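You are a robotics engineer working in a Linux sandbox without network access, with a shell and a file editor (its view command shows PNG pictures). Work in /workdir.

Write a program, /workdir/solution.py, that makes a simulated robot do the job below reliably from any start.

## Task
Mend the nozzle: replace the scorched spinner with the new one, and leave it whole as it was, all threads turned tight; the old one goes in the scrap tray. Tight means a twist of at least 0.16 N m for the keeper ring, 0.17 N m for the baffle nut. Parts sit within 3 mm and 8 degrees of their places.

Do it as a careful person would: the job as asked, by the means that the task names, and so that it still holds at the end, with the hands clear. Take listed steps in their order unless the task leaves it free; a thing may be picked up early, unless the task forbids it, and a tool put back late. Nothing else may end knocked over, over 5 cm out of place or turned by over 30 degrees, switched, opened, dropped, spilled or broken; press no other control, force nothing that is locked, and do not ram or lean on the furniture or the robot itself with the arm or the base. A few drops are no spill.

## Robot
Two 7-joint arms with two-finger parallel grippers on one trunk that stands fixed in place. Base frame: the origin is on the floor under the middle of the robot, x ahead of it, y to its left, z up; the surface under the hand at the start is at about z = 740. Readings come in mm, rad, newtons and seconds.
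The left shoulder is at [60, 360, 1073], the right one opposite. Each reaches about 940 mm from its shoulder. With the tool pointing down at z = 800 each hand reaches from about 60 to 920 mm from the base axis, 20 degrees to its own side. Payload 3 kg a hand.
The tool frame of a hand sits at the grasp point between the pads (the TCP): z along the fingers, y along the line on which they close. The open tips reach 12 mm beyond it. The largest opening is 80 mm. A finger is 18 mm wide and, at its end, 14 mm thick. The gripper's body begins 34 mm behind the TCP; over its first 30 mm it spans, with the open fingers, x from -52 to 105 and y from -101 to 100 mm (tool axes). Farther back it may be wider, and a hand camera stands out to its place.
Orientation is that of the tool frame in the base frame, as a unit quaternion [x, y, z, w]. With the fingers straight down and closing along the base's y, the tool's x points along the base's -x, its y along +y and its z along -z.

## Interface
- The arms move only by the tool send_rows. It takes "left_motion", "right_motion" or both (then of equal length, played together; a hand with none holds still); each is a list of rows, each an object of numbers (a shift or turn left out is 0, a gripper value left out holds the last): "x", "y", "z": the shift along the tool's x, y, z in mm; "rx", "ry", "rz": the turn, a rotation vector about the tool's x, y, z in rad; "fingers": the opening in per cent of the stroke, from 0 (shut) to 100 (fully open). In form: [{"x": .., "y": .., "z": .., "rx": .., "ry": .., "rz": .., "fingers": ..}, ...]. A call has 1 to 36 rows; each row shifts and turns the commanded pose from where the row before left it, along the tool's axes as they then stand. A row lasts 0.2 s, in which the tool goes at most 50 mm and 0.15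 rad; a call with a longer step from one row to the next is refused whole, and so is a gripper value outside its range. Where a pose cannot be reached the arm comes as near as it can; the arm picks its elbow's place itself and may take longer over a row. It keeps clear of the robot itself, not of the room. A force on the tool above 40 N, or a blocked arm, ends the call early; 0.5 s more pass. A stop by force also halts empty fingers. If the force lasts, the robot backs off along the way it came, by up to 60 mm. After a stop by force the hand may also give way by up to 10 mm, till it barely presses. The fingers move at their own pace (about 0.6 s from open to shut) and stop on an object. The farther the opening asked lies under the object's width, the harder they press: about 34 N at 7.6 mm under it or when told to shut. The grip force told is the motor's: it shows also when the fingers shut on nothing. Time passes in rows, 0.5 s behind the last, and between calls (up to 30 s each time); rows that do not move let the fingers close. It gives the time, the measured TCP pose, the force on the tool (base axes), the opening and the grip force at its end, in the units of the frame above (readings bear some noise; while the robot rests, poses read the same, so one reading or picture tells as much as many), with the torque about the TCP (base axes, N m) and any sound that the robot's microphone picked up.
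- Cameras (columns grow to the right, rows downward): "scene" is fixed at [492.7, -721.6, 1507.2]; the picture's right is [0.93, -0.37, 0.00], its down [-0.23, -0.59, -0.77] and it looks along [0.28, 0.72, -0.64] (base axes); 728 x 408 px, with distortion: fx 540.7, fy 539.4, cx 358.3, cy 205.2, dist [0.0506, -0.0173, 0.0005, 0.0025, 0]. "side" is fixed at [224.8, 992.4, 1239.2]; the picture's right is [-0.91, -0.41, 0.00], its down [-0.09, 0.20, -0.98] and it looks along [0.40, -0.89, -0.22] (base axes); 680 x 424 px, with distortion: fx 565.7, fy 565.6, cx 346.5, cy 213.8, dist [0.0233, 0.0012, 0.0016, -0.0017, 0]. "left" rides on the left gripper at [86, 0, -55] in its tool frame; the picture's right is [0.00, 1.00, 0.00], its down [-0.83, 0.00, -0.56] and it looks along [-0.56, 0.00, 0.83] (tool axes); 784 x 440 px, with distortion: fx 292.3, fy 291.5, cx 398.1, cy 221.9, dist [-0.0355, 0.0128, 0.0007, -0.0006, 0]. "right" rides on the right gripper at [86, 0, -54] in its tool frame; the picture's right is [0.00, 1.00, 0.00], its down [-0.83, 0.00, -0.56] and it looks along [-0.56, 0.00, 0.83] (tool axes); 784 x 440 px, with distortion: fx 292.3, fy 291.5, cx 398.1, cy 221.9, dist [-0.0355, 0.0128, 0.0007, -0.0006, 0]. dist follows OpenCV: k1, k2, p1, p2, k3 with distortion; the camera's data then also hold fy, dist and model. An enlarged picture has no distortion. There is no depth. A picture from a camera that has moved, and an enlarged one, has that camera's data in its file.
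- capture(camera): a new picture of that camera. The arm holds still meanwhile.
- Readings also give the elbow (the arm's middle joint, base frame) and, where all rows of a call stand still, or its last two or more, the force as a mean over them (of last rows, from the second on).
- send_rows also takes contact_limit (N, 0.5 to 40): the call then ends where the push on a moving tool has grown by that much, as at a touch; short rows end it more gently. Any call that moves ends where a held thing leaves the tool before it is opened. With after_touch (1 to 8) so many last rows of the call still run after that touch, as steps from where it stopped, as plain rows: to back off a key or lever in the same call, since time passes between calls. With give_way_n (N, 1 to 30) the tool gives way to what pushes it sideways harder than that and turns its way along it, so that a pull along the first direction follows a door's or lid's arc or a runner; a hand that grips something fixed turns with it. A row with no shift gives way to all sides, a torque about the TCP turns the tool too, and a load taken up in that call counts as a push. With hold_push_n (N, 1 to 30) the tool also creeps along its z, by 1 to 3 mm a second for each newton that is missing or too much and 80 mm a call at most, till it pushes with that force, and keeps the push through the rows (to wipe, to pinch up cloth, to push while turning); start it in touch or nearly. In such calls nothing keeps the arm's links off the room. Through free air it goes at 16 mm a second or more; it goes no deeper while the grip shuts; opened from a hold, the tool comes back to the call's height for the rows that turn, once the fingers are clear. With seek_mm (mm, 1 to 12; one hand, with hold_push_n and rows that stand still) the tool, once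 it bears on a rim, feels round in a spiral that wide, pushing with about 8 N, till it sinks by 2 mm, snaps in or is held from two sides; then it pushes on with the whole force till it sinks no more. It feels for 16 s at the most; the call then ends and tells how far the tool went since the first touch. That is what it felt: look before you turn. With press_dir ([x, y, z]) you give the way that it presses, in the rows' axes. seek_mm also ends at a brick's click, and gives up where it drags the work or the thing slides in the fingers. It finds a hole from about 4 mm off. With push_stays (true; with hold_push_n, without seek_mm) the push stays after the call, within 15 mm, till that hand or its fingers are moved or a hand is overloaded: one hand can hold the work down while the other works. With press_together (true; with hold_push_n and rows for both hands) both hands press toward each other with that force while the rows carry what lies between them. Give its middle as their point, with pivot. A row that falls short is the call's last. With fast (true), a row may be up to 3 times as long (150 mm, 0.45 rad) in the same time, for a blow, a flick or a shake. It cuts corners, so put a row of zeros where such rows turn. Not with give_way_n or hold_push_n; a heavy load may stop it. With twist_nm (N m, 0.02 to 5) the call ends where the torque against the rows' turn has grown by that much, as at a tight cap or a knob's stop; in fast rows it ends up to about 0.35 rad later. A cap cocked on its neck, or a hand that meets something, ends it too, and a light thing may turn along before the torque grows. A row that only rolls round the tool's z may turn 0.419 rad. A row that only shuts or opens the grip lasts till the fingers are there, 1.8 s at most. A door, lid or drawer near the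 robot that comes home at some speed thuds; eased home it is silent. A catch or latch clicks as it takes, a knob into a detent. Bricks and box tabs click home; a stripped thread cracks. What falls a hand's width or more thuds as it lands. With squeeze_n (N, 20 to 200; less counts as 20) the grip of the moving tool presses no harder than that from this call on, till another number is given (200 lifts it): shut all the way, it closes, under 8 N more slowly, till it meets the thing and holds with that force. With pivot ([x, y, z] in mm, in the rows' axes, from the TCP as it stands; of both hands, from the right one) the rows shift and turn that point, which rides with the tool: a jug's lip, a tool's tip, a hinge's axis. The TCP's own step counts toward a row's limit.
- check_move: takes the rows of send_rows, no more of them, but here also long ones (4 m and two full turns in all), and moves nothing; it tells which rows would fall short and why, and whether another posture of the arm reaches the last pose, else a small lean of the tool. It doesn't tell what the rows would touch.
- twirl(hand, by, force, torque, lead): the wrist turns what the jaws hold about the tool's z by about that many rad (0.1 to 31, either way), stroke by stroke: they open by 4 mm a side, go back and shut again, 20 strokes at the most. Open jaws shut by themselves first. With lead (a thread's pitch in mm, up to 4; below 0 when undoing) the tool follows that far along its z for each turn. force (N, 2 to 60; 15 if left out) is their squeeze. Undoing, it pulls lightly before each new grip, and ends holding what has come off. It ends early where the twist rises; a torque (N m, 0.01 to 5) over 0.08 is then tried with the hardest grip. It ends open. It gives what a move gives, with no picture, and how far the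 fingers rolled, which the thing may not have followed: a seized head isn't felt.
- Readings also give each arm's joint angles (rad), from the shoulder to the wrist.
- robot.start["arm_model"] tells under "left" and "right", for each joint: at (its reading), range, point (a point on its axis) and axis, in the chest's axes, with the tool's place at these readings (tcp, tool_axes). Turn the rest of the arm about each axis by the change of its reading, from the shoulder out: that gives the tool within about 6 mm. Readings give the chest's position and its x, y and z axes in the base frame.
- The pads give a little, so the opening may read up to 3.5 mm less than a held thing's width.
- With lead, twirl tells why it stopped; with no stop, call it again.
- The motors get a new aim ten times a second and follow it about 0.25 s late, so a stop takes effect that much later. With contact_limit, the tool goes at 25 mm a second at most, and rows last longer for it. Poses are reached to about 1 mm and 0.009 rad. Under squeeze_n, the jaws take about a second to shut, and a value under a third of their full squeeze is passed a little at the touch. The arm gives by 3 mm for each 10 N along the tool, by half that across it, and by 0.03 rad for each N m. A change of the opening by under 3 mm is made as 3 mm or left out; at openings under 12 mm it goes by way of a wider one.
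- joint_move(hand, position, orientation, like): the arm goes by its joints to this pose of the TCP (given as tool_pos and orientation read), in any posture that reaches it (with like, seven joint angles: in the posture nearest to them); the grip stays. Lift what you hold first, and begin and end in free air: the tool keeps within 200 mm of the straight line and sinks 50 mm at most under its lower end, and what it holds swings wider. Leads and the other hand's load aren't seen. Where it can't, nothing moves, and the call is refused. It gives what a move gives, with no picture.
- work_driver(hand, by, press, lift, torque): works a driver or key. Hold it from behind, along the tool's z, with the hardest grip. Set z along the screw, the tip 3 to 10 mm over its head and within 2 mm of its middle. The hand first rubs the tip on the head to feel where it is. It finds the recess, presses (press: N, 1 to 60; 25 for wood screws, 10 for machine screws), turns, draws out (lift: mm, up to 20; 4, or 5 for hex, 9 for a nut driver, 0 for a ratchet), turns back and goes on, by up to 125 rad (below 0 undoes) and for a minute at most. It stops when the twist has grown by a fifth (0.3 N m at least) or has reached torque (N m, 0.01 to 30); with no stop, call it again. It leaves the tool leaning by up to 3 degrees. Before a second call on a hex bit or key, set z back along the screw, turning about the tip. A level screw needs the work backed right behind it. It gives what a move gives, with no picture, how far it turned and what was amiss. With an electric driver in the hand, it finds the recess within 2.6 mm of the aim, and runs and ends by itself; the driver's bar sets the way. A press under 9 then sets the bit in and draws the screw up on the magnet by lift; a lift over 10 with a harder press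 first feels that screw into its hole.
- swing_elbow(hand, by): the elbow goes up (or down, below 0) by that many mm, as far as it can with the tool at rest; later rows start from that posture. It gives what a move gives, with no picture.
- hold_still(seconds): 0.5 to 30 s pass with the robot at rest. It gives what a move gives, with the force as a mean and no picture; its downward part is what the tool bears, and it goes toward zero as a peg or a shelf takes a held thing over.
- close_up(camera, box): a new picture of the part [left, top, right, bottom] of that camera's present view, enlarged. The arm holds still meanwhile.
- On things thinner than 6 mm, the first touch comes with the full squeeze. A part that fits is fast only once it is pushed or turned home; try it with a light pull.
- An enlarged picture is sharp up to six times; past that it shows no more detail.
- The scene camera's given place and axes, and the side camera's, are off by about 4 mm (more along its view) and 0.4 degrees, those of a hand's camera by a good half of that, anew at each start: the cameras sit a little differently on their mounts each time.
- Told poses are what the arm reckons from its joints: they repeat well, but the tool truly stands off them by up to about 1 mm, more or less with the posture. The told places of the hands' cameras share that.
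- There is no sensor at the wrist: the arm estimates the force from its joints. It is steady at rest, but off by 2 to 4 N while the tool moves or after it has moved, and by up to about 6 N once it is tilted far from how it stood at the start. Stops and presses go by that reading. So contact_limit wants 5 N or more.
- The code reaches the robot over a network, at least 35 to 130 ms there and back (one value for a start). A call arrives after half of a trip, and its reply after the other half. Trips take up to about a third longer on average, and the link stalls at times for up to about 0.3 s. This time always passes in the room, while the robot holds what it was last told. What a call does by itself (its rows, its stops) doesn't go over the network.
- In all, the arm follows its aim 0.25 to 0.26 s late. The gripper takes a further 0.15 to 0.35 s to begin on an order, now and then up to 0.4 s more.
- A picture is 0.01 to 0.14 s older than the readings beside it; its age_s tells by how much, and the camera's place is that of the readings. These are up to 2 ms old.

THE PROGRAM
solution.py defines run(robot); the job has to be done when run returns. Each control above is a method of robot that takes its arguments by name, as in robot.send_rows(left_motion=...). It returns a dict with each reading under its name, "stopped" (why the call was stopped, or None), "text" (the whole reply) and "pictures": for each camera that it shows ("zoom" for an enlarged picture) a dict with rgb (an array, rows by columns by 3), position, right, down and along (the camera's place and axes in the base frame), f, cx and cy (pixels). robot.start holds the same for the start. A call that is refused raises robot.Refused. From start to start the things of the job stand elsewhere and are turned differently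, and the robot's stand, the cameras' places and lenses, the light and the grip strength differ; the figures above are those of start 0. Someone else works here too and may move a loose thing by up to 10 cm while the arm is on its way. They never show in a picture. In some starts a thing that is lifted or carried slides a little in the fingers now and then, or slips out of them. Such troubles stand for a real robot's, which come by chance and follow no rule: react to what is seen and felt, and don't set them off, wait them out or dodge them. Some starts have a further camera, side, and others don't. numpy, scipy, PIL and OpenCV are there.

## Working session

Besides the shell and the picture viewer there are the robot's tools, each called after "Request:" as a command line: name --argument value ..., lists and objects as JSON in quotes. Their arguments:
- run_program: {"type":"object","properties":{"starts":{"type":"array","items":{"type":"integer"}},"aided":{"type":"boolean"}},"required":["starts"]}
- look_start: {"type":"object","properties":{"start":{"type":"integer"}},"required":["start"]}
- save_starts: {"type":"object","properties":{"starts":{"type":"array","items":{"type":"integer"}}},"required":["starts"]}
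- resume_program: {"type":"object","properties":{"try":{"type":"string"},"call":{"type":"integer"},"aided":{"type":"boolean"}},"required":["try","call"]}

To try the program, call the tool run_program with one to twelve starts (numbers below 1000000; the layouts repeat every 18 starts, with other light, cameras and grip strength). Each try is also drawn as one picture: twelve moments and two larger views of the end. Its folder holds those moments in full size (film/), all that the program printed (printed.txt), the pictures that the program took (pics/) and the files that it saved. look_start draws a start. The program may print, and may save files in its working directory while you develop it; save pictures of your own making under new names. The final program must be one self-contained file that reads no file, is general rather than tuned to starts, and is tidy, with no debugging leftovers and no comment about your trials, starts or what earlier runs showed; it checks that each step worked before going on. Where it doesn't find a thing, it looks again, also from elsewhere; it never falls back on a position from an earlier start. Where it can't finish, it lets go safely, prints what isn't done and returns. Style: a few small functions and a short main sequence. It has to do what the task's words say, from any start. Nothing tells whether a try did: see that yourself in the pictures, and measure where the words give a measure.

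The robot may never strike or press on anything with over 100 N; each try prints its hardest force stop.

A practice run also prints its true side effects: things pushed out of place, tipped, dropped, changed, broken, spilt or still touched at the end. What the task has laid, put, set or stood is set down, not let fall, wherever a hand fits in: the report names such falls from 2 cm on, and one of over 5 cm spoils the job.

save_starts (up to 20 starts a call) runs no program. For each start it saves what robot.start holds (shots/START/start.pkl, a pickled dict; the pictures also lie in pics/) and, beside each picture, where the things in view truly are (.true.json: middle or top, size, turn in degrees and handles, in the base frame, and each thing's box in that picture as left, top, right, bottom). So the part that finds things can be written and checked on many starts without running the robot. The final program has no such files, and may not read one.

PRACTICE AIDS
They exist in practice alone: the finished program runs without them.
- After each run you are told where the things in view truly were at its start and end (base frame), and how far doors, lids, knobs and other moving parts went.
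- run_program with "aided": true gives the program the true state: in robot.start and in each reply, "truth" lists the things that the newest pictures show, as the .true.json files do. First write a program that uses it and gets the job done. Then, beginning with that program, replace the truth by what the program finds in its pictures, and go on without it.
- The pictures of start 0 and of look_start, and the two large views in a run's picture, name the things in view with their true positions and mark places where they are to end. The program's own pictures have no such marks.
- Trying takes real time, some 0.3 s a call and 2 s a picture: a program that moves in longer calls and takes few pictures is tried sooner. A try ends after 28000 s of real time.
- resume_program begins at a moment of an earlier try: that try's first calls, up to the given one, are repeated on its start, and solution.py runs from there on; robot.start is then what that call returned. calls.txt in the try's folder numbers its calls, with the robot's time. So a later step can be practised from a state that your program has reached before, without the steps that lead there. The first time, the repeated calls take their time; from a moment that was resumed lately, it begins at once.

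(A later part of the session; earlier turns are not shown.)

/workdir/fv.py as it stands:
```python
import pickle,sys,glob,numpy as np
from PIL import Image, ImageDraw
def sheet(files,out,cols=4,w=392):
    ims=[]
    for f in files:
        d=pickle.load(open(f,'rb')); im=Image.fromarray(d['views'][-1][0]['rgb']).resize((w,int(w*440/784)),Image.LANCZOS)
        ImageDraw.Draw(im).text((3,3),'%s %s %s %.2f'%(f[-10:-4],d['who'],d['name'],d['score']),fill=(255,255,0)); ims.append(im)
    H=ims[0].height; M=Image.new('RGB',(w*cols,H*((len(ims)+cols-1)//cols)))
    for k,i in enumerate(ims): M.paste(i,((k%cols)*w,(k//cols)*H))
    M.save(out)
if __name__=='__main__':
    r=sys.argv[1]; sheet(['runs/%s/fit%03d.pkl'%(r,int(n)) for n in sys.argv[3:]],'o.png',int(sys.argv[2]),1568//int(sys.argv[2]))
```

```bash
cd /workdir && grep -vE "^\s+#.*(conta=10|right=[0-9]+ \[)" runs/020_start9/printed.txt | cut -c1-210 | grep -v "^ \(lift\|grasp\|choose\|park\)" | head -70; python3 fv.py 020_start9 2 1 2 3 4
```

```text
  plan (array([ 475.28, -193.47,  777.  ]), np.float64(1.649999999999998), -0.45)
    #12 976s send_ right=7 conta=8 [475.5, -193.4, 777.3] yaw 1.65 lean -0.45 F [0.6, 2.5, 2.5] gap 74.1 
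    #13 978s send_ right=1 squee=200 [475.5, -193.6, 777.6] yaw 1.65 lean -0.45 F [-0.1, 2.4, 4.7] gap 30.9 
  plan (array([505.26, -72.15, 776.83]), np.float64(3.4499999999999975), 0.95)
MISHAP the arm does not reach there
 empty_hands #18
      check: right hand would fall short: row 4, 5 (row 4: joint 6 at its end (1 is at the shoulder); short by 161.0 mm and 0.017 rad; another 
      check: right hand would fall short: row 3, 4, 5 (row 3: joint 6 at its end (1 is at the shoulder); short by 9.0 mm and 0.122 rad; no clea
      check: right hand would fall short: row 4, 5 (row 4: joint 6 at its end (1 is at the shoulder); short by 95.0 mm and 0.0 rad; another pos
      check: right hand would fall short: row 3, 4, 5 (row 3: joint 6 at its end (1 is at the shoulder); short by 12.0 mm and 0.209 rad; no cle
  plan (array([504.93, -70.06, 776.83]), np.float64(3.149999999999997), 0.95)
    #28 1006s send_ right=12 conta=6 [498.8, -71.2, 778.1] yaw -3.14 lean 0.95 F [-4.7, 2.3, 4.0] gap 30.7 >> stopped in row 8 (right hand): touch
  plan (array([ 535.24, -442.6 ,  766.5 ]), np.float64(-1.3500000000000003), -0.45)
    #38 1033s send_ right=7 conta=8 [535.1, -443.0, 766.1] yaw -1.35 lean -0.45 F [0.0, -0.1, 0.7] gap 52.8 
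    #39 1034s send_ right=1 squee=200 [535.0, -442.7, 767.4] yaw -1.35 lean -0.45 F [-1.0, -0.5, 1.8] gap 37.1 
  plan (array([ 510.07, -313.15,  761.36]), np.float64(2.9999999999999973), 0.7)
MISHAP the arm does not reach there
 empty_hands #45
      check: right hand would fall short: row 4, 5 (row 4: joint 4, 6 at its end (1 is at the shoulder); short by 78.0 mm and 0.0 rad; another 
      check: right hand would fall short: row 4, 5 (row 4: joint 6 at its end (1 is at the shoulder); short by 40.0 mm and 0.0 rad; another pos
      check: right hand would fall short: row 4, 5 (row 4: the arm would meet the robot's body; short by 139.0 mm and 0.0 rad; another posture 
      check: right hand would fall short: row 5 (row 5: joint 6 at its end (1 is at the shoulder); short by 22.0 mm and 0.0 rad; another postur
      check: right hand would fall short: row 4, 5 (row 4: joint 4, 6 at its end (1 is at the shoulder); short by 97.0 mm and 0.017 rad; anothe
  plan (array([ 511.03, -310.66,  761.36]), np.float64(2.549999999999997), 0.7)
    #56 1066s send_ right=12 conta=6 [507.4, -307.6, 760.9] yaw 2.55 lean 0.69 F [-2.0, 0.8, 1.7] gap 37.1 >> stopped in row 8 (right hand): touch
  plan (array([594.69,  79.9 , 760.64]), np.float64(-0.6000000000000008), -0.2)
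    #65 1089s send_ right=7 conta=8 [594.7, 80.0, 760.5] yaw -0.60 lean -0.20 F [0.3, 0.6, 2.1] gap 40.2 
    #66 1090s send_ right=1 squee=200 [594.7, 80.1, 760.5] yaw -0.60 lean -0.20 F [0.5, 0.6, 1.9] gap 23.8 
  plan (array([ 629.08, -378.79,  758.89]), np.float64(3.299999999999997), 0.7)
MISHAP the arm does not reach there
 empty_hands #71
      check: right hand would fall short: row 4, 5 (row 4: joint 6, 7 at its end (1 is at the shoulder); short by 22.0 mm and 0.0 rad; another 
  plan (array([ 637.09, -381.9 ,  758.89]), np.float64(-0.9000000000000006), 0.7)
    #78 1132s send_ right=13 conta=6 [639.9, -384.2, 758.4] yaw -0.90 lean 0.71 F [3.9, 0.0, 0.8] gap 23.8 >> stopped in row 10 (right hand): touch
  plan (array([ 654.19, -487.71,  771.  ]), np.float64(2.2499999999999973), -0.45)
    #87 1155s send_ right=7 conta=8 [654.1, -486.8, 771.4] yaw 2.25 lean -0.45 F [2.0, -0.8, 0.9] gap 61.8 
    #88 1157s send_ right=1 squee=200 [654.2, -486.9, 771.5] yaw 2.25 lean -0.45 F [2.4, -0.3, 0.5] gap 45.6 
  plan (array([484.21, 185.08, 762.96]), np.float64(3.299999999999997), 0.7)
    #95 1177s send_ right=12 conta=6 [479.4, 184.2, 762.6] yaw -2.98 lean 0.70 F [-2.9, 3.2, 3.3] gap 45.6 >> stopped in row 9 (right hand): touch
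TIPPED new spinner {'name': 'spinner', 'centre': [497.0, 186.0, 748.0], 'size': [47.0, 47.0, 16.0], 'yaw': -3.0, 'tilt': 180, 'foot_top_z': [740.0, 756.0]} [0. 0. 1.]
  plan (array([497. , 186. , 754.8]), np.float64(0.8999999999999984), 0.0)
  FIT1 inspect new spinner [497.85 190.   740.3 ] score 0.61 d_guess [0.85 4.   0.  ] err [0.85 4.   0.3 ] tilt 180 yaw -3.0
      alt [-0. -0. -1.] [495.4 186.  740.3] score 0.77 err [-1.6  0.   0.3]
  COLOUR new spinner [5.38 5.28 5.13] r-b 0.25
  plan (array([504.36,  97.14, 763.92]), np.float64(1.499999999999998), 0.7)
    #112 1212s send_ right=7 conta=8 [504.4, 97.5, 763.8] yaw 1.50 lean 0.70 F [0.5, -2.4, 0.1] gap 49.6 
    #113 1214s send_ right=1 squee=200 [504.6, 97.4, 763.8] yaw 1.50 lean 0.70 F [0.2, -1.6, -0.6] gap 34.1 
MISHAP there is no room on the bench
 empty_hands #114
Traceback (most recent call last):
  File "solution.py", line 947, in run
    grasp(b,h,p); lift(b,h,p); park(b,h)
                               ~~~~^^^^^
  File "solution.py", line 888, in g
    r=f(bench,*a,**k)
  File "solution.py", line 707, in park
    set_down(bench, hand, free_spot(bench, hand.load.part, {hand, also or bench.right}))
                          ~~~~~~~~~^^^^^^^^^^^^^^^^^^^^^^^^^^^^^^^^^^^^^^^^^^^^^^^^^^^^
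  File "solution.py", line 688, in free_spot
    raise Mishap('there is no room on the bench')
<run_path>.Mishap: there is no room on the bench

During handling of the above exception, another exception occurred:

Traceback (most recent call last):
  File "solution.py", line 951, in runTraceback (most recent call last):
  File "/workdir/fv.py", line 12, in <module>
    r=sys.argv[1]; sheet(['runs/%s/fit%03d.pkl'%(r,int(n)) for n in sys.argv[3:]],'o.png',int(sys.argv[2]),1568//int(sys.argv[2]))
                   ~~~~~^^^^^^^^^^^^^^^^^^^^^^^^^^^^^^^^^^^^^^^^^^^^^^^^^^^^^^^^^^^^^^^^^^^^^^^^^^^^^^^^^^^^^^^^^^^^^^^^^^^^^^^^^^
  File "/workdir/fv.py", line 6, in sheet
    d=pickle.load(open(f,'rb')); im=Image.fromarray(d['views'][-1][0]['rgb']).resize((w,int(w*440/784)),Image.LANCZOS)
                  ~~~~^^^^^^^^
FileNotFoundError: [Errno 2] No such file or directory: 'runs/020_start9/fit002.pkl'
```

View /workdir/o.png

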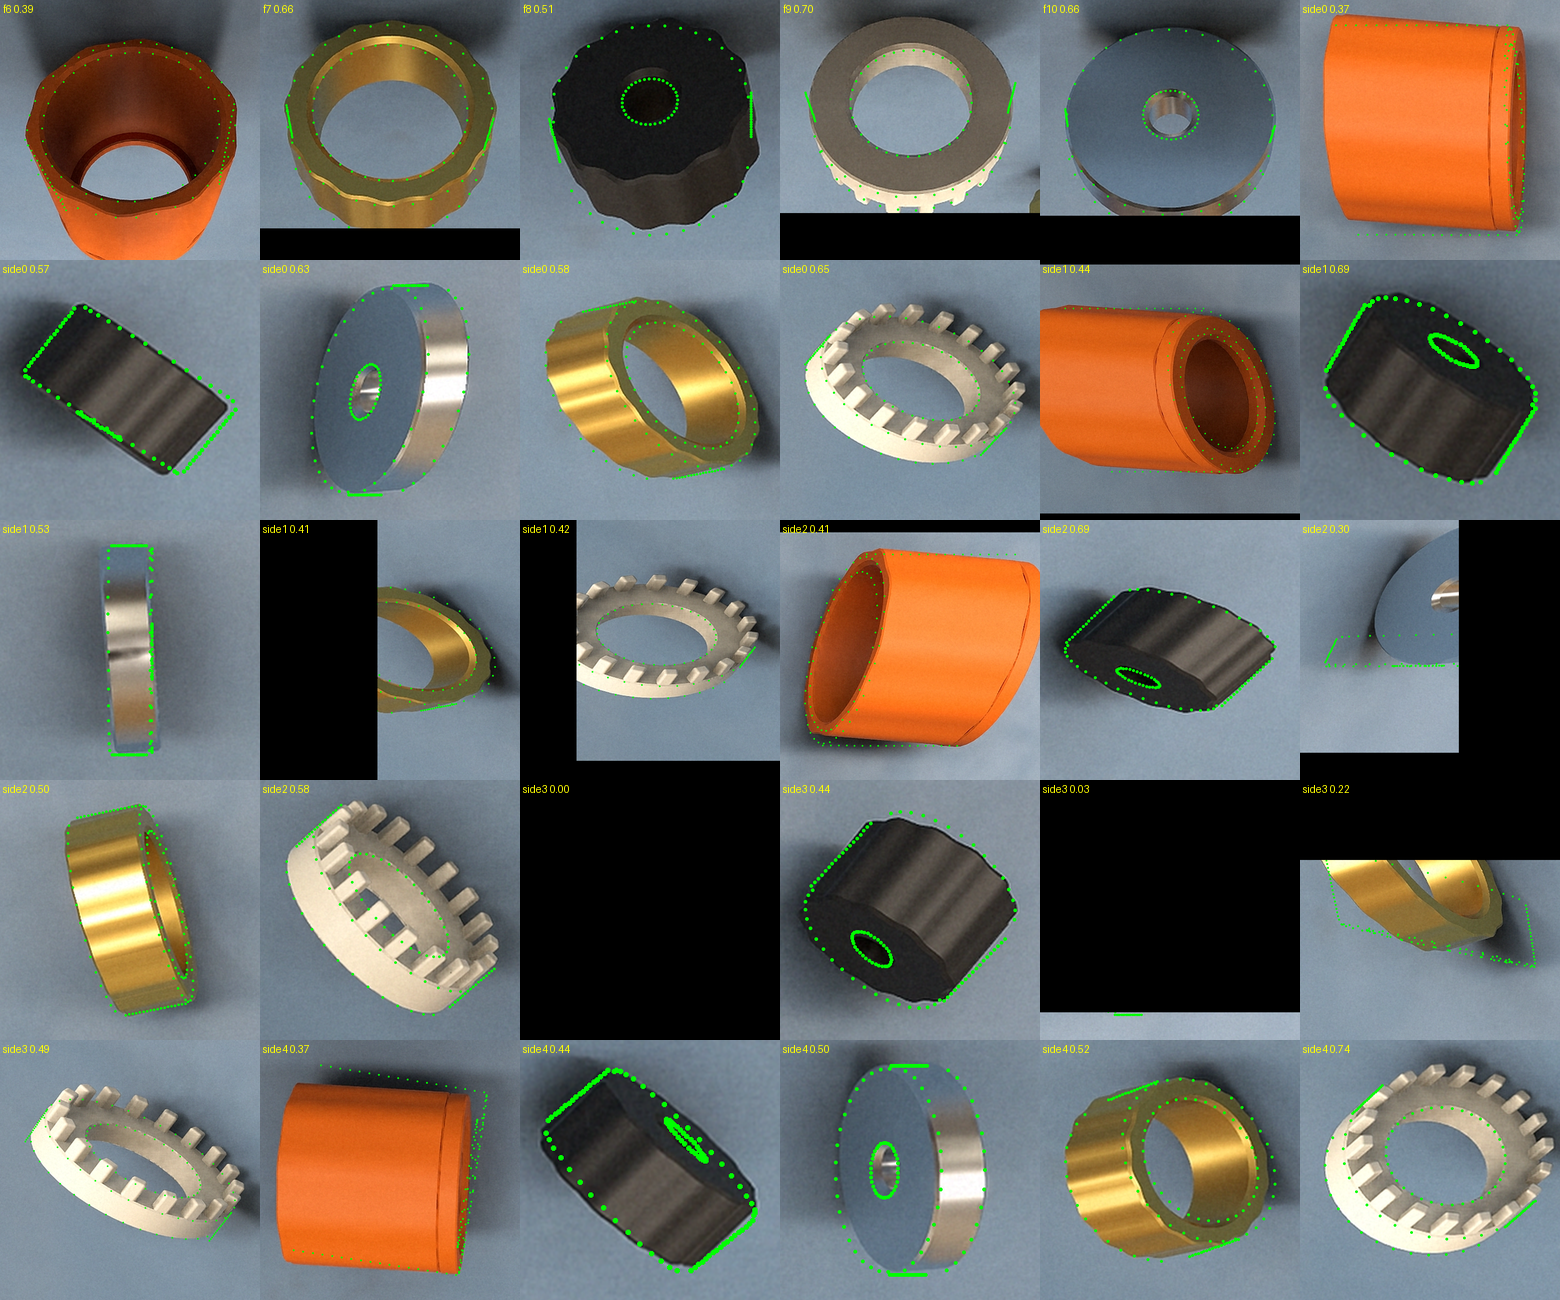

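```bash
cd /workdir && grep -B3 "does not reach" runs/020_start9/printed.txt | cut -c1-420; grep -n "#9[5-9] \|#10[0-3] " runs/020_start9/printed.txt | cut -c1-150; tail -2 runs/020_start9/calls.txt
```

```text
    #16 982s send_ right=11 [476.6, -212.1, 978.3] yaw 1.65 lean -0.45 F [1.0, 3.1, -0.5] gap 30.7 
    #17 988s send_ right=24 [454.5, -89.1, 978.0] yaw -2.84 lean 0.94 F [-4.2, 2.4, 2.7] gap 30.7 
    #18 992s send_ right=36 conta=10 [440.9, -103.0, 928.8] yaw -2.89 lean 0.87 F [-3.6, 2.5, 2.7] gap 30.7 >> right hand out of reach, approached as far as the arm can: row 16 (row 16: joint 6 at its end (1 is at the shoulder); short by 6.0 mm and 0.017 rad)
MISHAP the arm does not reach there
--
    #43 1046s send_ right=36 [471.8, -318.0, 968.4] yaw 2.56 lean 0.59 F [-2.4, 1.2, 0.0] gap 37.1 
    #44 1047s send_ right=4 [465.5, -306.2, 969.3] yaw 3.00 lean 0.70 F [-3.0, 1.5, 2.5] gap 37.1 
    #45 1051s send_ right=36 conta=10 [465.4, -306.6, 894.8] yaw 3.00 lean 0.70 F [-2.6, 0.2, 2.5] gap 37.1 >> right hand out of reach, approached as far as the arm can: row 16 (row 16: joint 4, 6 at its end (1 is at the shoulder); short by 6.0 mm and 0.0 rad)
MISHAP the arm does not reach there
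--
    #69 1094s send_ right=10 [585.0, 86.2, 960.9] yaw -0.60 lean -0.20 F [-0.7, 0.2, 1.1] gap 23.8 
    #70 1102s send_ right=35 [580.9, -386.2, 960.3] yaw -2.99 lean 0.70 F [-2.6, 1.0, 2.4] gap 23.8 
    #71 1108s send_ right=36 conta=10 [582.7, -386.5, 836.1] yaw -2.98 lean 0.69 F [-2.8, 2.2, 2.4] gap 23.8 >> right hand out of reach, approached as far as the arm can: row 27 (row 27: joint 6, 7 at its end (1 is at the shoulder); short by 7.0 mm and 0.017 rad)
MISHAP the arm does not reach there
124:    #95 1177s send_ right=12 conta=6 [479.4, 184.2, 762.6] yaw -2.98 lean 0.70 F [-2.9, 3.2, 3.3] gap 45.6 >> stopped in row 9 (right hand): touch
125:    #96 1178s send_ right=1 [479.4, 184.1, 762.5] yaw -2.98 lean 0.70 F [-3.4, 3.0, 2.7] gap 58.6 
126:    #97 1179s send_ right=4 [460.0, 181.1, 785.2] yaw -2.98 lean 0.70 F [-3.8, 1.6, 3.2] gap 58.6 
127:    #98 1180s send_ right=2 [459.9, 180.8, 844.7] yaw -2.98 lean 0.70 F [-2.7, 2.4, 2.1] gap 58.6 
131:    #101 1183s send_ right=7 [460.2, 180.6, 953.0] yaw -2.98 lean 0.70 F [-3.6, 1.8, 1.8] gap 58.6 
132:    #102 1188s send_ right=23 [496.9, 186.2, 952.2] yaw 0.90 lean -0.00 F [0.5, 0.6, -1.0] gap 58.6 
133:    #103 1194s send_ right=30 conta=10 [496.6, 186.6, 809.6] yaw 0.90 lean -0.00 F [2.2, 0.1, -0.2] gap 58.6 
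534 1214.2 s send_rows
535 1215.3 s send_rows
```

```bash
cd /workdir && wc -l main.py debug.py && cat main.py
```

```text
  848 main.py
   54 debug.py
  902 total
"""Mend the fog nozzle: swap its scorched spinner for the new one and rebuild the head.

Lengths are in mm and angles in rad. The place of a part is the point under its middle, and
its axis is the way its top points.
Every step first looks at its part, then does the next thing that is missing, and is
repeated until a look shows that it is done.
"""
from dataclasses import dataclass, field, replace

import cv2
import numpy as np
from scipy.spatial.transform import Rotation

UP = np.array([0.0, 0.0, 1.0])
TABLE = 740.0        # height of the bench, until it has been felt
HEAD_TOP = 185.0     # top of the baffle nut over the bench
WALL = 9.0           # of the bumper, at its lip
TIP = 12.0           # reach of the fingertips beyond the TCP
REACH = 835.0        # level distance from the shoulder at which a hand still works
TWISTS = (0.35, 0.35, 0.35, 0.28, 0.28, 0.22, 0.22)    # N m; the lower ones serve where the pads slip first
SEEN = 0.55          # edge score from which a part counts as seen
LOOKOUTS = ((560, -130), (520, 90), (600, -380), (700, -150), (400, -130))
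LEANS = (-0.45, -0.35, -0.2, 0.0, 0.35, 0.7, 0.95)    # as far as the hand can lean near the bench
LYING = [np.array([np.cos(turn), np.sin(turn), 0]) for turn in np.radians(range(0, 360, 10))]
ALL, NEAR, FAR = (-180, 180), (-75, 75), (80, 280)    # arcs in degrees; 0 faces the camera

# The hand as boxes in the tool frame: body, its upper half, side box, camera, wrist.
HAND_BOXES = [((-22, -102, -70), (22, 102, -32)), ((-32, -102, -150), (32, 102, -70)),
              ((-53, -18, -100), (0, 18, -40)), ((0, -18, -100), (112, 18, -45)),
              ((-46, -46, -260), (46, 46, -100))]
# The nozzle as balls (x along its handle, y, height, radius): body, handle, bail, foot.
NOZZLE_BALLS = np.array([(0, 0, h, 30) for h in range(10, 170, 15)]
                        + [(x, 0, 64 - x / 6, 18) for x in range(30, 86, 9)]
                        + [(x, y, 50, 9) for x in range(-54, 1, 9) for y in (-32, 32)]
                        + [(-54, y, 48, 8) for y in range(-24, 25, 12)]
                        + [(x, y, 0, 12) for x in (-30, 0, 30) for y in (-40, 40)], float)
TRAY_BALLS = np.array([(x, y, 24, 6) for x in range(-60, 61, 10) for y in (-50, 50)]
                      + [(x, y, 24, 6) for x in (-65, 65) for y in range(-50, 51, 10)], float)


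class Mishap(Exception):
    """A step went wrong, but may be tried again."""


@dataclass(eq=False)
class Part:
    name: str
    width: float
    height: float
    seat: float             # its underside over the bench when it is home on the nozzle
    grip: float             # the TCP over its underside when it is held
    top: tuple              # the circles that show from above: (radius, height, arc)
    under: tuple = None     # those that show when it is upside down, if they differ
    pitch: float = 0.0      # of its thread
    thread: float = 0.0     # how far over the seat its thread begins
    at: np.ndarray = None   # where it was last seen or put
    axis: np.ndarray = field(default_factory=UP.copy)
    fast: bool = False      # tightened or snapped home

    def middle(self, axis):
        """From its place to its middle."""
        return (abs(axis[2]) * self.height + np.hypot(*axis[:2]) * self.width) / 2 * UP

    def edges(self, places, axis, eye):
        """Points along each edge that the eye would see, for each of the places."""
        middles, circles = places + self.middle(axis), self.top
        if (eye - middles.mean(0)) @ axis < 0:
            axis, circles = -axis, self.under or self.top
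        side = np.cross(axis, eye - middles)[:, None]
        side /= np.linalg.norm(side, axis=-1, keepdims=True)
        bases, front = (middles - self.height / 2 * axis)[:, None], np.cross(side, axis)
        for radius, height, (first, last) in circles:
            angle = np.radians(np.arange(first + 5, last, 10))[:, None]
            yield bases + height * axis + radius * (np.cos(angle) * front + np.sin(angle) * side)
        if axis[2] == 0:
            for flank in (side, -side):
                along = np.arange(1, self.height, 2)[:, None] * axis
                yield bases + (self.width / 2 - 0.7) * flank + along


@dataclass
class Load:
    """A part in the fingers: its width there, their gap, and its middle and axis in the tool frame."""
    part: Part
    width: float
    gap: float
    middle: np.ndarray
    axis: np.ndarray


def make_parts():
    teeth = ((14.1, 9, ALL), (23.5, 8.9, NEAR), (23.5, 0.5, NEAR))
    back = ((14.1, 16, ALL), (23.5, 15.9, ALL), (23.5, 7.5, NEAR))
    return (Part('rubber bumper', 59, 54, 116, 41,
                 ((28.7, 53.9, ALL), (20.6, 52.2, ALL), (22.6, 54, FAR)),
                 ((28.7, 53.9, ALL), (24.5, 54, ALL))),
            Part('baffle nut', 25, 12, 173, 15,
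                 ((3.4, 12, ALL), (12, 11.7, FAR), (12.1, 0.3, NEAR)), pitch=1.0, thread=6.1),
            Part('baffle disc', 35, 8, 165, 14,
                 ((17, 8, FAR), (17.5, 7.6, NEAR), (4.6, 8, ALL), (17.5, 0.6, NEAR))),
            Part('keeper ring', 38, 15, 149.3, 21,
                 ((14.1, 15, ALL), (14.1, 15, ALL), (18.7, 14.9, ALL), (18.7, 0.3, NEAR)),
                 pitch=1.5, thread=5.2),
            Part('scorched spinner', 47, 16, 140, 14.5, teeth, back),
            Part('new spinner', 47, 16, 140, 14.5, teeth, back))


# ---------------------------------------------------------------- pictures

def level(a, b):
    """Distance between places as seen from above."""
    return np.linalg.norm((np.asarray(a) - b)[..., :2], axis=-1)


def grid(centre, reach, step):
    axes = [np.arange(-int(r / step), int(r / step) + 1) * step for r in reach]
    return centre + np.stack(np.meshgrid(*axes, indexing='ij'), -1)


class View:
    """One picture, with the camera that took it."""

    def __init__(self, picture, shift):
        self.camera = picture
        self.eye = np.asarray(picture['position']) + shift
        self.light = np.log(picture['rgb'].astype(np.float32) + 15)

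    def project(self, points):
        camera, ray = self.camera, points - self.eye
        depth = np.maximum(ray @ camera['along'], 1.0)
        x, y = ray @ camera['right'] / depth, ray @ camera['down'] / depth
        if 'dist' in camera:
            k1, k2, p1, p2, _ = camera['dist']
            r2 = x * x + y * y
            gain = 1 + k1 * r2 + k2 * r2 * r2
            x, y = (x * gain + 2 * p1 * x * y + p2 * (r2 + 2 * x * x),
                    y * gain + 2 * p2 * x * y + p1 * (r2 + 2 * y * y))
        return np.stack([camera['cx'] + camera['f'] * x,
                         camera['cy'] + camera.get('fy', camera['f']) * y], -1).astype(np.float32)

    def colours(self, points):
        """Log red, green and blue at a table of points; 0 outside the picture."""
        return cv2.remap(self.light, self.project(points), None, cv2.INTER_LINEAR)

    def edge_field(self, blur):
        """Direction (as a doubled angle) and local prominence of the edges."""
        blur = max(0.8, blur / 2)
        light = cv2.GaussianBlur(self.light, (0, 0), blur)
        gx, gy = cv2.Sobel(light, -1, 1, 0) / 8, cv2.Sobel(light, -1, 0, 1) / 8
        size = np.sqrt((gx * gx + gy * gy).sum(2)) + 1e-6
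        way = np.dstack([(gx * gx - gy * gy).sum(2), (2 * gx * gy).sum(2)])
        usual = cv2.GaussianBlur(size, (0, 0), 1 + 4 * blur) + 0.006 / blur
        return way / (size * (size / 2 + usual))[..., None]

    def match(self, part, axis, places, slack):
        """How well the part, give or take `slack`, lies on edges at each of the places."""
        field = self.edge_field(slack * self.camera['f'] / np.linalg.norm(self.eye - places.mean(0)))
        votes = []
        for points in part.edges(places, axis, self.eye):
            pixels = self.project(points)
            tx, ty = np.moveaxis(np.gradient(pixels, axis=1), -1, 0)
            a, b = np.moveaxis(cv2.remap(field, pixels, None, cv2.INTER_LINEAR), -1, 0)
            votes.append((a * (ty * ty - tx * tx) - 2 * b * tx * ty) / (tx * tx + ty * ty + 1e-9))
        return np.hstack(votes).mean(1)


def fit(views, part, guess, reach, axis=UP):
    """The score and the place where the part fits best, within `reach` (x, y, z) of the guess."""
    best, near = np.asarray(guess), reach
    for step in (1.0, 0.4, 0.15):
        places = grid(best, near, step).reshape(-1, 3)
        places = places[(np.abs(places - guess) <= np.add(reach, 0.01)).all(1)]
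        scores = np.mean([view.match(part, axis, places, step) for view in views], 0)
        best, near = places[scores.argmax()], np.minimum(reach, 2.5 * step)
    return scores.max(), best


def bench_map(height):
    """Points 2 mm apart over all of the bench that the hands reach."""
    return grid(np.array([620, -100, height]), (330, 520, 0), 2.0)[:, :, 0]


def tint(view, table, points):
    """The colours at the points, less the bench's own colour; nan outside the picture."""
    everywhere = view.colours(bench_map(table)[::4, ::4])
    colours = view.colours(points)
    colours[colours[..., 0] < 2.5] = np.nan
    return colours - np.median(everywhere[everywhere[..., 0] > 2.5], axis=0)


def is_bare(tints):
    return (np.abs(tints[..., 0] - tints[..., 2]) < 0.22) & (np.abs(tints[..., 1]) < 0.5)


def likely_places(view, table, part, height):
    """Where a wide picture looks most like the upright part, then its spots of about that size."""
    places = bench_map(height)
    tints = tint(view, table, places + part.middle(UP))
    covered = np.float32(~is_bare(tints) & ~np.isnan(tints[..., 0]))
    trials = places[cv2.blur(covered, (int(part.width / 2),) * 2) > 0.3][:32000]
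    scores = view.match(part, UP, trials, 2.0) if len(trials) else np.zeros(1)
    for _ in range(4):
        if scores.max() > 0.3:
            best = trials[scores.argmax()]
            yield best
            scores[level(trials, best) < 20] = 0
    _, _, boxes, middles = cv2.connectedComponentsWithStats(np.uint8(~is_bare(tints)))
    for box, (column, row) in zip(boxes, middles.astype(int)):
        if 0.1 < 4 * box[4] / part.width ** 2 and 2 * max(box[2:4]) < 2.2 * part.width:
            yield places[row, column]


def tray_outline(view, table):
    """Middle and turn of the yellow tray, and how much of it shows (1 for all)."""
    points = bench_map(table + 17)
    red, green, blue = np.moveaxis(tint(view, table, points), -1, 0)
    yellow = np.uint8((green - blue > 0.55) & (red - green < 0.75 * (green - blue)))
    yellow = cv2.morphologyEx(yellow, cv2.MORPH_OPEN, np.ones((3, 3)))
    outlines = cv2.findContours(yellow, cv2.RETR_EXTERNAL, cv2.CHAIN_APPROX_NONE)[0]
    if not outlines:
        return None, 0.0, 0.0
    columns, rows = max(outlines, key=cv2.contourArea)[:, 0].T
    middle, (a, b), turn = cv2.minAreaRect(np.float32(points[rows, columns, :2]))
    shown = min(max(a, b) / 130, min(a, b) / 100)
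    return np.array([*middle, table + 4]), np.radians(turn if a > b else turn + 90), shown


def handle_direction(views, foot):
    """The turn at which a dark bar stands out from the nozzle's body."""
    bar = np.array([[(x, y, 64) for x in range(44, 90, 4)] for y in (0, -6, 6, -26, 26)], float)
    turns = np.radians(np.arange(0, 360, 2))
    contrast = []
    for turn in turns:
        points = foot + Rotation.from_euler('z', turn).apply(bar.reshape(-1, 3)).reshape(bar.shape)
        shades = [view.colours(points)[..., 2] for view in views]
        contrast.append(sum(np.maximum(s[3:].min(0) - s[:3].max(0), 0).mean() for s in shades))
    return turns[np.argmax(contrast)]


# ---------------------------------------------------------------- hands

def attitude(yaw, lean=0.0):
    """Tool axes: pointing down, turned by `yaw`, then leant about the closing line."""
    return Rotation.from_euler('ZY', [yaw, np.pi + lean]).as_matrix()


def rotation_between(a, b):
    return Rotation.from_matrix(a.T @ b).as_rotvec()


class Hand:
    """One arm. Rows start from the commanded pose, so that is tracked beside the measured one."""

    def __init__(self, robot, side):
        self.robot, self.side = robot, side
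        self.sign = 1 if side == 'left' else -1
        self.shoulder = np.array([60.0, 360 * self.sign, 1073])
        self.middle_yaw = -1.2 * self.sign
        self.camera_shift = np.zeros(3)
        self.load = None
        self.read(robot.start, resync=True)

    def read(self, reply, resync=False):
        self.position = np.array(reply[self.side + '_tool_pos'], float)
        self.axes = Rotation.from_quat(reply[self.side + '_orientation']).as_matrix()
        self.gap = reply[self.side + '_finger_gap']
        self.text, self.stopped = reply['text'], reply['stopped']
        if resync or self.stopped or 'out of reach' in self.text:
            self.aim, self.aim_axes = self.position, self.axes

    def yaw(self):
        turn = np.arctan2(-self.aim_axes[0, 1], self.aim_axes[1, 1]) - self.middle_yaw
        return self.middle_yaw + (turn + np.pi) % (2 * np.pi) - np.pi

    def lean(self):
        return np.arcsin(self.aim_axes[2, 0])

    def rows(self, stops, step, turn=0.14):
        """Rows that lead through the stops (place, yaw, lean), each with the pose it ends in."""
        place, axes, yaw, lean = self.aim, self.aim_axes, self.yaw(), self.lean()
        for goal, goal_yaw, goal_lean in stops:
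            swing = abs(goal_yaw - yaw) + abs(goal_lean - lean) + 0.03
            count = int(max(np.linalg.norm(goal - place) / step, swing / turn)) + 1
            for line in np.linspace([*place, yaw, lean], [*goal, goal_yaw, goal_lean], count + 1)[1:]:
                after = attitude(*line[3:])
                values = [*(line[:3] - place) @ axes, *rotation_between(axes, after)]
                place, axes, (yaw, lean) = line[:3], after, line[3:]
                yield dict(zip(('x', 'y', 'z', 'rx', 'ry', 'rz'), map(float, values))), place, axes

    def send(self, rows, resync=False, **options):
        self.read(self.robot.send_rows(**{self.side + '_motion': rows}, **options), resync)
        if self.load and ('left the tool' in self.text or self.gap < self.load.gap - 3):
            self.load.part.at, self.load = None, None
            raise Mishap('it slipped out of the fingers')
        if 'out of reach' in self.text:
            raise Mishap('the arm does not reach there')

    def follow(self, stops, step=40, **options):
        """Move straight from stop to stop; True if something stopped the hand on the way."""
        path = list(self.rows(stops, step))
        for i in range(0, len(path), 36):
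            _, self.aim, self.aim_axes = path[i:i + 36][-1]
            self.send([row for row, _, _ in path[i:i + 36]], **options)
            if self.stopped:
                return True
        self.aim = self.aim + (self.position - self.aim) / 2
        drift = rotation_between(self.aim_axes, self.axes)
        self.aim_axes = self.aim_axes @ Rotation.from_rotvec(drift / 2).as_matrix()
< truncated lines 313-498 >
...es(hand):
        axis = axes @ load.axis
        poses.append((-1000 * axis[2], spot + load.part.middle(axis) - axes @ load.middle, yaw, lean))
    return choose(bench, hand, load.part, poses)


# ---------------------------------------------------------------- finding things

def survey(bench):
    """Wide pictures of the bench, from one lookout after another."""
    hand = use(bench, bench.right)
    for x, y in LOOKOUTS:
        travel(bench, hand, np.array([x, y, bench.table + 340]), 0.0, 0.15)
        view = hand.look()
        bench.bare = bench.bare | is_bare(tint(view, bench.table, bench_map(bench.table)))
        note_tray(bench, view)
        yield view


def note_tray(bench, view):
    middle, turn, shown = tray_outline(view, bench.table)
    if 0.95 < shown < 1.25:
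        bench.tray = middle, turn
    return 0.95 < shown < 1.25


def is_itself(bench, part, view, place, axis):
    """The two spinners have one shape, but the scorched one is brown."""
    if part not in (bench.old, bench.new) or place[2] > bench.table + 100:
        return True
    ring = replace(part, top=((19, 9, ALL),), under=((19, 16, ALL),))
    red, _, blue = np.median(view.colours(next(ring.edges(place[None], axis, view.eye)))[0], 0)
    return (red - blue > 0.42) == (part is bench.old)


def recognise(bench, hand, wide, part, guess, reach):
    """Look closely within reach of the guess; if the part is there, note where and how it lies."""
    view, axes = hand.close_up(wide, part, guess, reach), [UP]
    if guess[2] < bench.table + 50:
        places = grid(guess, reach, 2.0).reshape(-1, 3)
        axes += [-UP] * bool(part.under)
        axes.append(max(LYING, key=lambda axis: view.match(part, axis, places, 2.0).max()))
    score, place, axis = max(((*fit([view], part, guess, reach, axis), axis) for axis in axes),
                             key=lambda result: result[0])
    if score > SEEN and is_itself(bench, part, view, place, axis):
        part.at, part.axis = place, axis
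        return True
    return False


def search(bench, part, height):
    """Look all over the bench for a part that rests at that height; True if it was found."""
    taken = [other.at for other in bench.parts if other is not part and other.at is not None]
    return any(recognise(bench, bench.right, wide, part, guess, (12, 12, 0))
               for wide in survey(bench) for guess in likely_places(wide, bench.table, part, height)
               if all(level(guess, place) > 15 for place in taken))


def inspect(bench, hand, part):
    """Look for the part from just over its last place; True if it is there."""
    if bench.on_nozzle(part):
        rise = 8 + part.height / 5
        guess, reach = bench.seat(part) + (rise - 3) * UP, (0.4, 0.6, rise)
        travel(bench, hand, bench.seat(part) + (part.height + 55) * UP, 0.0)
    else:
        tcp, yaw, lean = plan_grip(bench, hand, part)
        guess, reach = part.at, (14, 14, 0)
        travel(bench, hand, tcp - 55 * attitude(yaw, lean)[:, 2], yaw, lean)
    return recognise(bench, hand, hand.look(), part, guess, reach)


def nearest_hand(bench, place):
    if level(place, bench.right.shoulder) < max(REACH, level(place, bench.left.shoulder)):
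        return bench.right
    return bench.left


def find(bench, part, hand=None):
    """Measure the part, wherever it is now, and return the hand that is left over it."""
    for _ in range(3):
        if part.at is not None:
            hand = use(bench, hand or nearest_hand(bench, part.at))
            if inspect(bench, hand, part):
                return hand
        hand = None
        if not search(bench, part, bench.table):
            part.at, part.axis = bench.seat(part), UP
    raise Mishap('it is nowhere to be seen')


def find_nozzle(bench, nut):
    """See the nozzle, feel its height and axis, and set the hand's camera right by them."""
    hand, bumper = bench.right, bench.bumper
    if not search(bench, bumper, bench.table + bumper.seat):
        raise Mishap('the nozzle is nowhere to be seen')
    top = bumper.at + (HEAD_TOP - bumper.seat) * UP
    travel(bench, hand, top + 60 * UP, 0.0)
    views = [hand.close_up(hand.look(), bumper, bumper.at, 10)]
    travel(bench, hand, top + 22 * UP, 0.0)
    views.append(hand.close_up(hand.look(), bumper, bumper.at, 10))
    bore = nut.top[0][0], HEAD_TOP - bumper.seat, ALL
    score, seen = fit(views, replace(bumper, top=(*bumper.top, bore)), bumper.at, (9, 9, 6))
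    if score < SEEN - 0.1:
        raise Mishap('the head of the nozzle is not clear to see')
    top[:2] = seen[:2]
    hand.open(0)
    if not hand.feel(top + (TIP - 8) * UP, step=1.5, contact_limit=6):
        raise Mishap('the top of the nozzle was not felt')
    top[2] = hand.position[2] - TIP
    bench.table, wides = top[2] - HEAD_TOP, []
    for yaw, across in ((np.pi / 2, 0), (0.0, 1)):
        hand.move(top + 60 * UP, yaw)
        hand.open(nut.width + 20)
        wides.append(hand.look())
        hand.move(top + (nut.grip - nut.height) * UP, step=5, contact_limit=10)
        hand.close(nut.width)
        top[across] = hand.position[across]
        hand.open(nut.width + 20)
        hand.move(hand.aim + 25 * UP)
    bench.foot = top - HEAD_TOP * UP
    bench.handle = handle_direction(wides, bench.foot)
    hand.camera_shift = hand.camera_shift + (bench.seat(bumper) - seen) @ attitude(0.0)
    for part in bench.parts[:-1]:
        part.at, part.fast = bench.seat(part), True
    return True


# ---------------------------------------------------------------- handling

def grasp(bench, hand, part):
    """Close the fingers on a part that has just been found."""
    tcp, yaw, lean = plan_grip(bench, hand, part)
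    axes, wall = attitude(yaw, lean), by_wall(bench, part, lean)
    width = WALL if wall else part.width
    hand.open(width + 15)
    travel(bench, hand, tcp - 25 * axes[:, 2], yaw, lean)
    hand.move(tcp, yaw, lean, step=4, contact_limit=8)
    hand.close(width, give=width / 2 if part is bench.bumper else 3.5)
    middle = np.array([*bench.foot[:2], part.at[2]]) if bench.on_nozzle(part) else part.at
    middle = (middle + part.middle(part.axis) - hand.position) @ axes
    middle[1] = -(part.width - WALL) / 2 - 0.8 if wall else 0
    hand.load = Load(part, width, hand.gap, middle, part.axis @ axes)


def turn_left(part, rise):
    """The turn that moves a threaded part by `rise`, and a little more."""
    return min(31, 4 + 2 * np.pi * max(rise, 0) / part.pitch)


def unscrew(bench, hand, part):
    """Turn the gripped part up its thread until it follows a light pull."""
    free = bench.seat(part) + (part.grip + part.thread) * UP
    rise, load, hand.load = free[2] - part.at[2] - part.grip, hand.load, None
    for _ in range(8):
        rise += hand.twirl(by=-turn_left(part, rise), lead=-part.pitch) * part.pitch / (2 * np.pi)
        if 'come off' not in hand.text:
            hand.open(part.width + 12)
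            hand.move(free - max(rise, 0) * UP, lean=0.0, step=5, contact_limit=10)
            if rise > 0.3:
                continue
            hand.close(part.width)
            if hand.feel(hand.aim + 9 * UP, step=1, contact_limit=12):
                hand.open(part.width + 12)
                hand.move(free, lean=0.0, step=5, contact_limit=10)
                continue
        hand.load = replace(load, gap=hand.gap)
        return
    raise Mishap('it does not come off its thread')


def lift(bench, hand, part):
    """Take the gripped part off the nozzle, or off the bench."""
    if bench.on_nozzle(part):
        if part.pitch:
            unscrew(bench, hand, part)
        part.fast = False
        hand.move(np.array([*hand.aim[:2], clear_height(bench, hand)]), step=5, contact_limit=30)
    else:
        hand.move(hand.aim - 20 * hand.aim_axes[:, 2], step=10)


def free_spot(bench, part, hands):
    """The nearest bare place to the nozzle with room for the hands that will work there."""
    points = bench_map(bench.table)
    room = 2 * cv2.distanceTransform(np.pad(np.uint8(bench.bare), 1), cv2.DIST_L2, 3)[1:-1, 1:-1]
    good = (room > 90) & (level(points, bench.foot) > 190) & (points[..., 0] < bench.foot[0])
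    for other in bench.parts:
        if other is not part and other.at is not None:
            good &= level(points, other.at) > (135 if bench.bumper in (part, other) else 95)
    for hand in hands:
        good &= (level(points, hand.shoulder) < 700) & (level(points, hand.shoulder) > 380)
    if bench.tray:
        good &= level(points, bench.tray[0]) > 160
    if not good.any():
        raise Mishap('there is no room on the bench')
    return points[good][level(points[good], bench.foot).argmin()]


def set_down(bench, hand, spot):
    """Lower the held part till it rests on the spot, and let go."""
    tcp, yaw, lean = plan_release(bench, hand, spot)
    axes, load = attitude(yaw, lean), hand.load
    travel(bench, hand, tcp - 16 * axes[:, 2], yaw, lean)
    if not hand.feel(tcp - 10 * UP, step=2, contact_limit=6):
        raise Mishap('the bench was not felt')
    axis = axes @ load.axis
    load.part.at = np.array([*(hand.position + axes @ load.middle)[:2], spot[2]])
    load.part.axis = UP if axis[2] > 0.6 else max(LYING, key=axis.dot)
    hand.open(load.width + 12)
    hand.move(hand.aim - 30 * axes[:, 2], step=10)


def park(bench, hand, also=None):
    set_down(bench, hand, free_spot(bench, hand.load.part, {hand, also or bench.right}))


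def insert(bench, hand, part):
    """Lower the held part over the nozzle's axis as far as it goes, and let go."""
    offset = attitude(0.0) @ hand.load.middle - part.middle(UP)
    travel(bench, hand, bench.foot + (HEAD_TOP + 20) * UP - offset, 0.0)
    guess = hand.position + offset
    score, place = fit([hand.close_up(hand.look(), part, guess, 6)], part, guess, (9, 3, 9))
    if score < SEEN - 0.2:
        raise Mishap('it does not sit well in the fingers')
    if score > SEEN and np.linalg.norm(place - guess) > 1.5:
        offset = place - hand.position
    end = bench.seat(part) + part.thread * UP - offset
    if part is bench.bumper:
        end[2] = bench.table + HEAD_TOP + TIP + 2
    hand.move(bench.foot + (HEAD_TOP + 8) * UP - offset, step=5)
    hand.feel(end - (part is not bench.bumper) * 3 * UP, step=2, contact_limit=6)
    if hand.position[2] > end[2] + 1.8:
        hand.send([{}] * 3, resync=True, hold_push_n=8, seek_mm=5)
    if hand.position[2] > end[2] + 4:
        hand.move(hand.aim + 10 * UP, step=5)
        raise Mishap('it does not go over the stem')
    part.at, part.fast = bench.seat(part), False
    hand.open(hand.gap + 12)


def tighten(bench, hand, part):
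    """Turn the gripped part down its thread until the twist asked for is felt twice."""
    home = bench.seat(part) + part.grip * UP
    rise, firm, idle, hand.load = part.at[2] - bench.seat(part)[2], 0, 0, None
    while firm < 2:
        if idle == len(TWISTS):
            raise Mishap('it does not turn tight')
        rolled = hand.twirl(by=turn_left(part, rise), lead=part.pitch, torque=TWISTS[idle])
        firm = firm + 1 if 'torque asked for' in hand.text else 0
        idle += not firm and (rise <= 0 or rolled < 1)
        rise -= rolled * part.pitch / (2 * np.pi)
        hand.move(home + max(rise, 0) * UP, lean=0.0, step=5, contact_limit=10)
    part.fast = True


def press_home(bench, hand, part):
    """Push the gripped bumper down until it snaps onto its seat."""
    firm = hand.feel(hand.aim - 16 * UP, step=1, contact_limit=24)
    part.fast = firm or 'snap' in hand.text
    hand.open(80)


def empty_hands(bench):
    """After a mishap: set down what is still held, and lift the hands clear."""
    for hand in (bench.right, bench.left):
        if hand.load and hand.load.part.fast:
            hand.open(hand.load.width + 12)
        elif hand.load:
            park(bench, hand)
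        if hand.aim[2] < clear_height(bench, hand):
            hand.open(max(hand.gap + 6, 20))
            rise_clear(bench, hand)


# ---------------------------------------------------------------- the job

def take_off(bench, part):
    hand = find(bench, part)
    if not bench.on_nozzle(part):
        return True
    grasp(bench, hand, part)
    lift(bench, hand, part)
    park(bench, hand)


def scrap(bench, part):
    if not bench.tray and not any(bench.tray for _ in survey(bench)):
        raise Mishap('the tray is nowhere to be seen')
    bringer = nearest_hand(bench, bench.tray[0])
    near = part.at is not None and level(part.at, bringer.shoulder) < 780
    hand = find(bench, part, bringer if near and not bench.on_nozzle(part) else None)
    if level(part.at, bench.tray[0]) < 50:
        return True
    grasp(bench, hand, part)
    lift(bench, hand, part)
    if hand is not bringer:
        return park(bench, hand, also=bringer)
    toward = np.arctan2(*(bench.tray[0] - hand.shoulder)[1::-1])
    lookout = bench.tray[0] - 90 * np.array([np.cos(toward), np.sin(toward), 0])
    travel(bench, hand, np.array([*lookout[:2], clear_height(bench, hand)]), toward)
    if not note_tray(bench, hand.look()):
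        bench.tray = None
        raise Mishap('the tray is not where it was')
    set_down(bench, hand, bench.tray[0])


def put_on(bench, part):
    hand = find(bench, part)
    if not bench.on_nozzle(part):
        grasp(bench, hand, part)
        lift(bench, hand, part)
        ready = hand is bench.right and hand.load.axis[2] < -0.999
        return insert(bench, hand, part) if ready else park(bench, hand)
    rise = part.at[2] - bench.seat(part)[2]
    if rise < 1.5 and (part.fast or not (part.pitch or part is bench.bumper)):
        return True
    grasp(bench, hand, part)
    if part is bench.bumper and rise < 5:
        press_home(bench, hand, part)
    elif part.pitch and not part.fast:
        tighten(bench, hand, part)
    else:
        lift(bench, hand, part)
        park(bench, hand)


def until_done(step, bench, part):
    """Repeat a step until it finds nothing left to do, tidying up after each mishap."""
    mishaps, untidy = 0, False
    for _ in range(16):
        try:
            if untidy:
                empty_hands(bench)
            untidy = False
            if mishaps >= 6:
                break
            if step(bench, part):
                return True
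        except (Mishap, bench.right.robot.Refused) as mishap:
            print(f'{part.name}: {mishap}')
            mishaps, untidy = mishaps + 1, True
    return False


def run(robot):
    bench = Bench(robot)
    head = [bench.bumper, bench.nut, bench.disc, bench.keeper]
    steps = [(find_nozzle, bench.nut), *((take_off, part) for part in head), (scrap, bench.old),
             *((put_on, part) for part in [bench.new, *head[::-1]])]
    while steps and until_done(steps[0][0], bench, steps[0][1]):
        steps.pop(0)
    for hand in (bench.right, bench.left):
        rest(bench, hand)
    for step, part in steps:
        print('Not done:', step.__name__.replace('_', ' '), '-', part.name)
```

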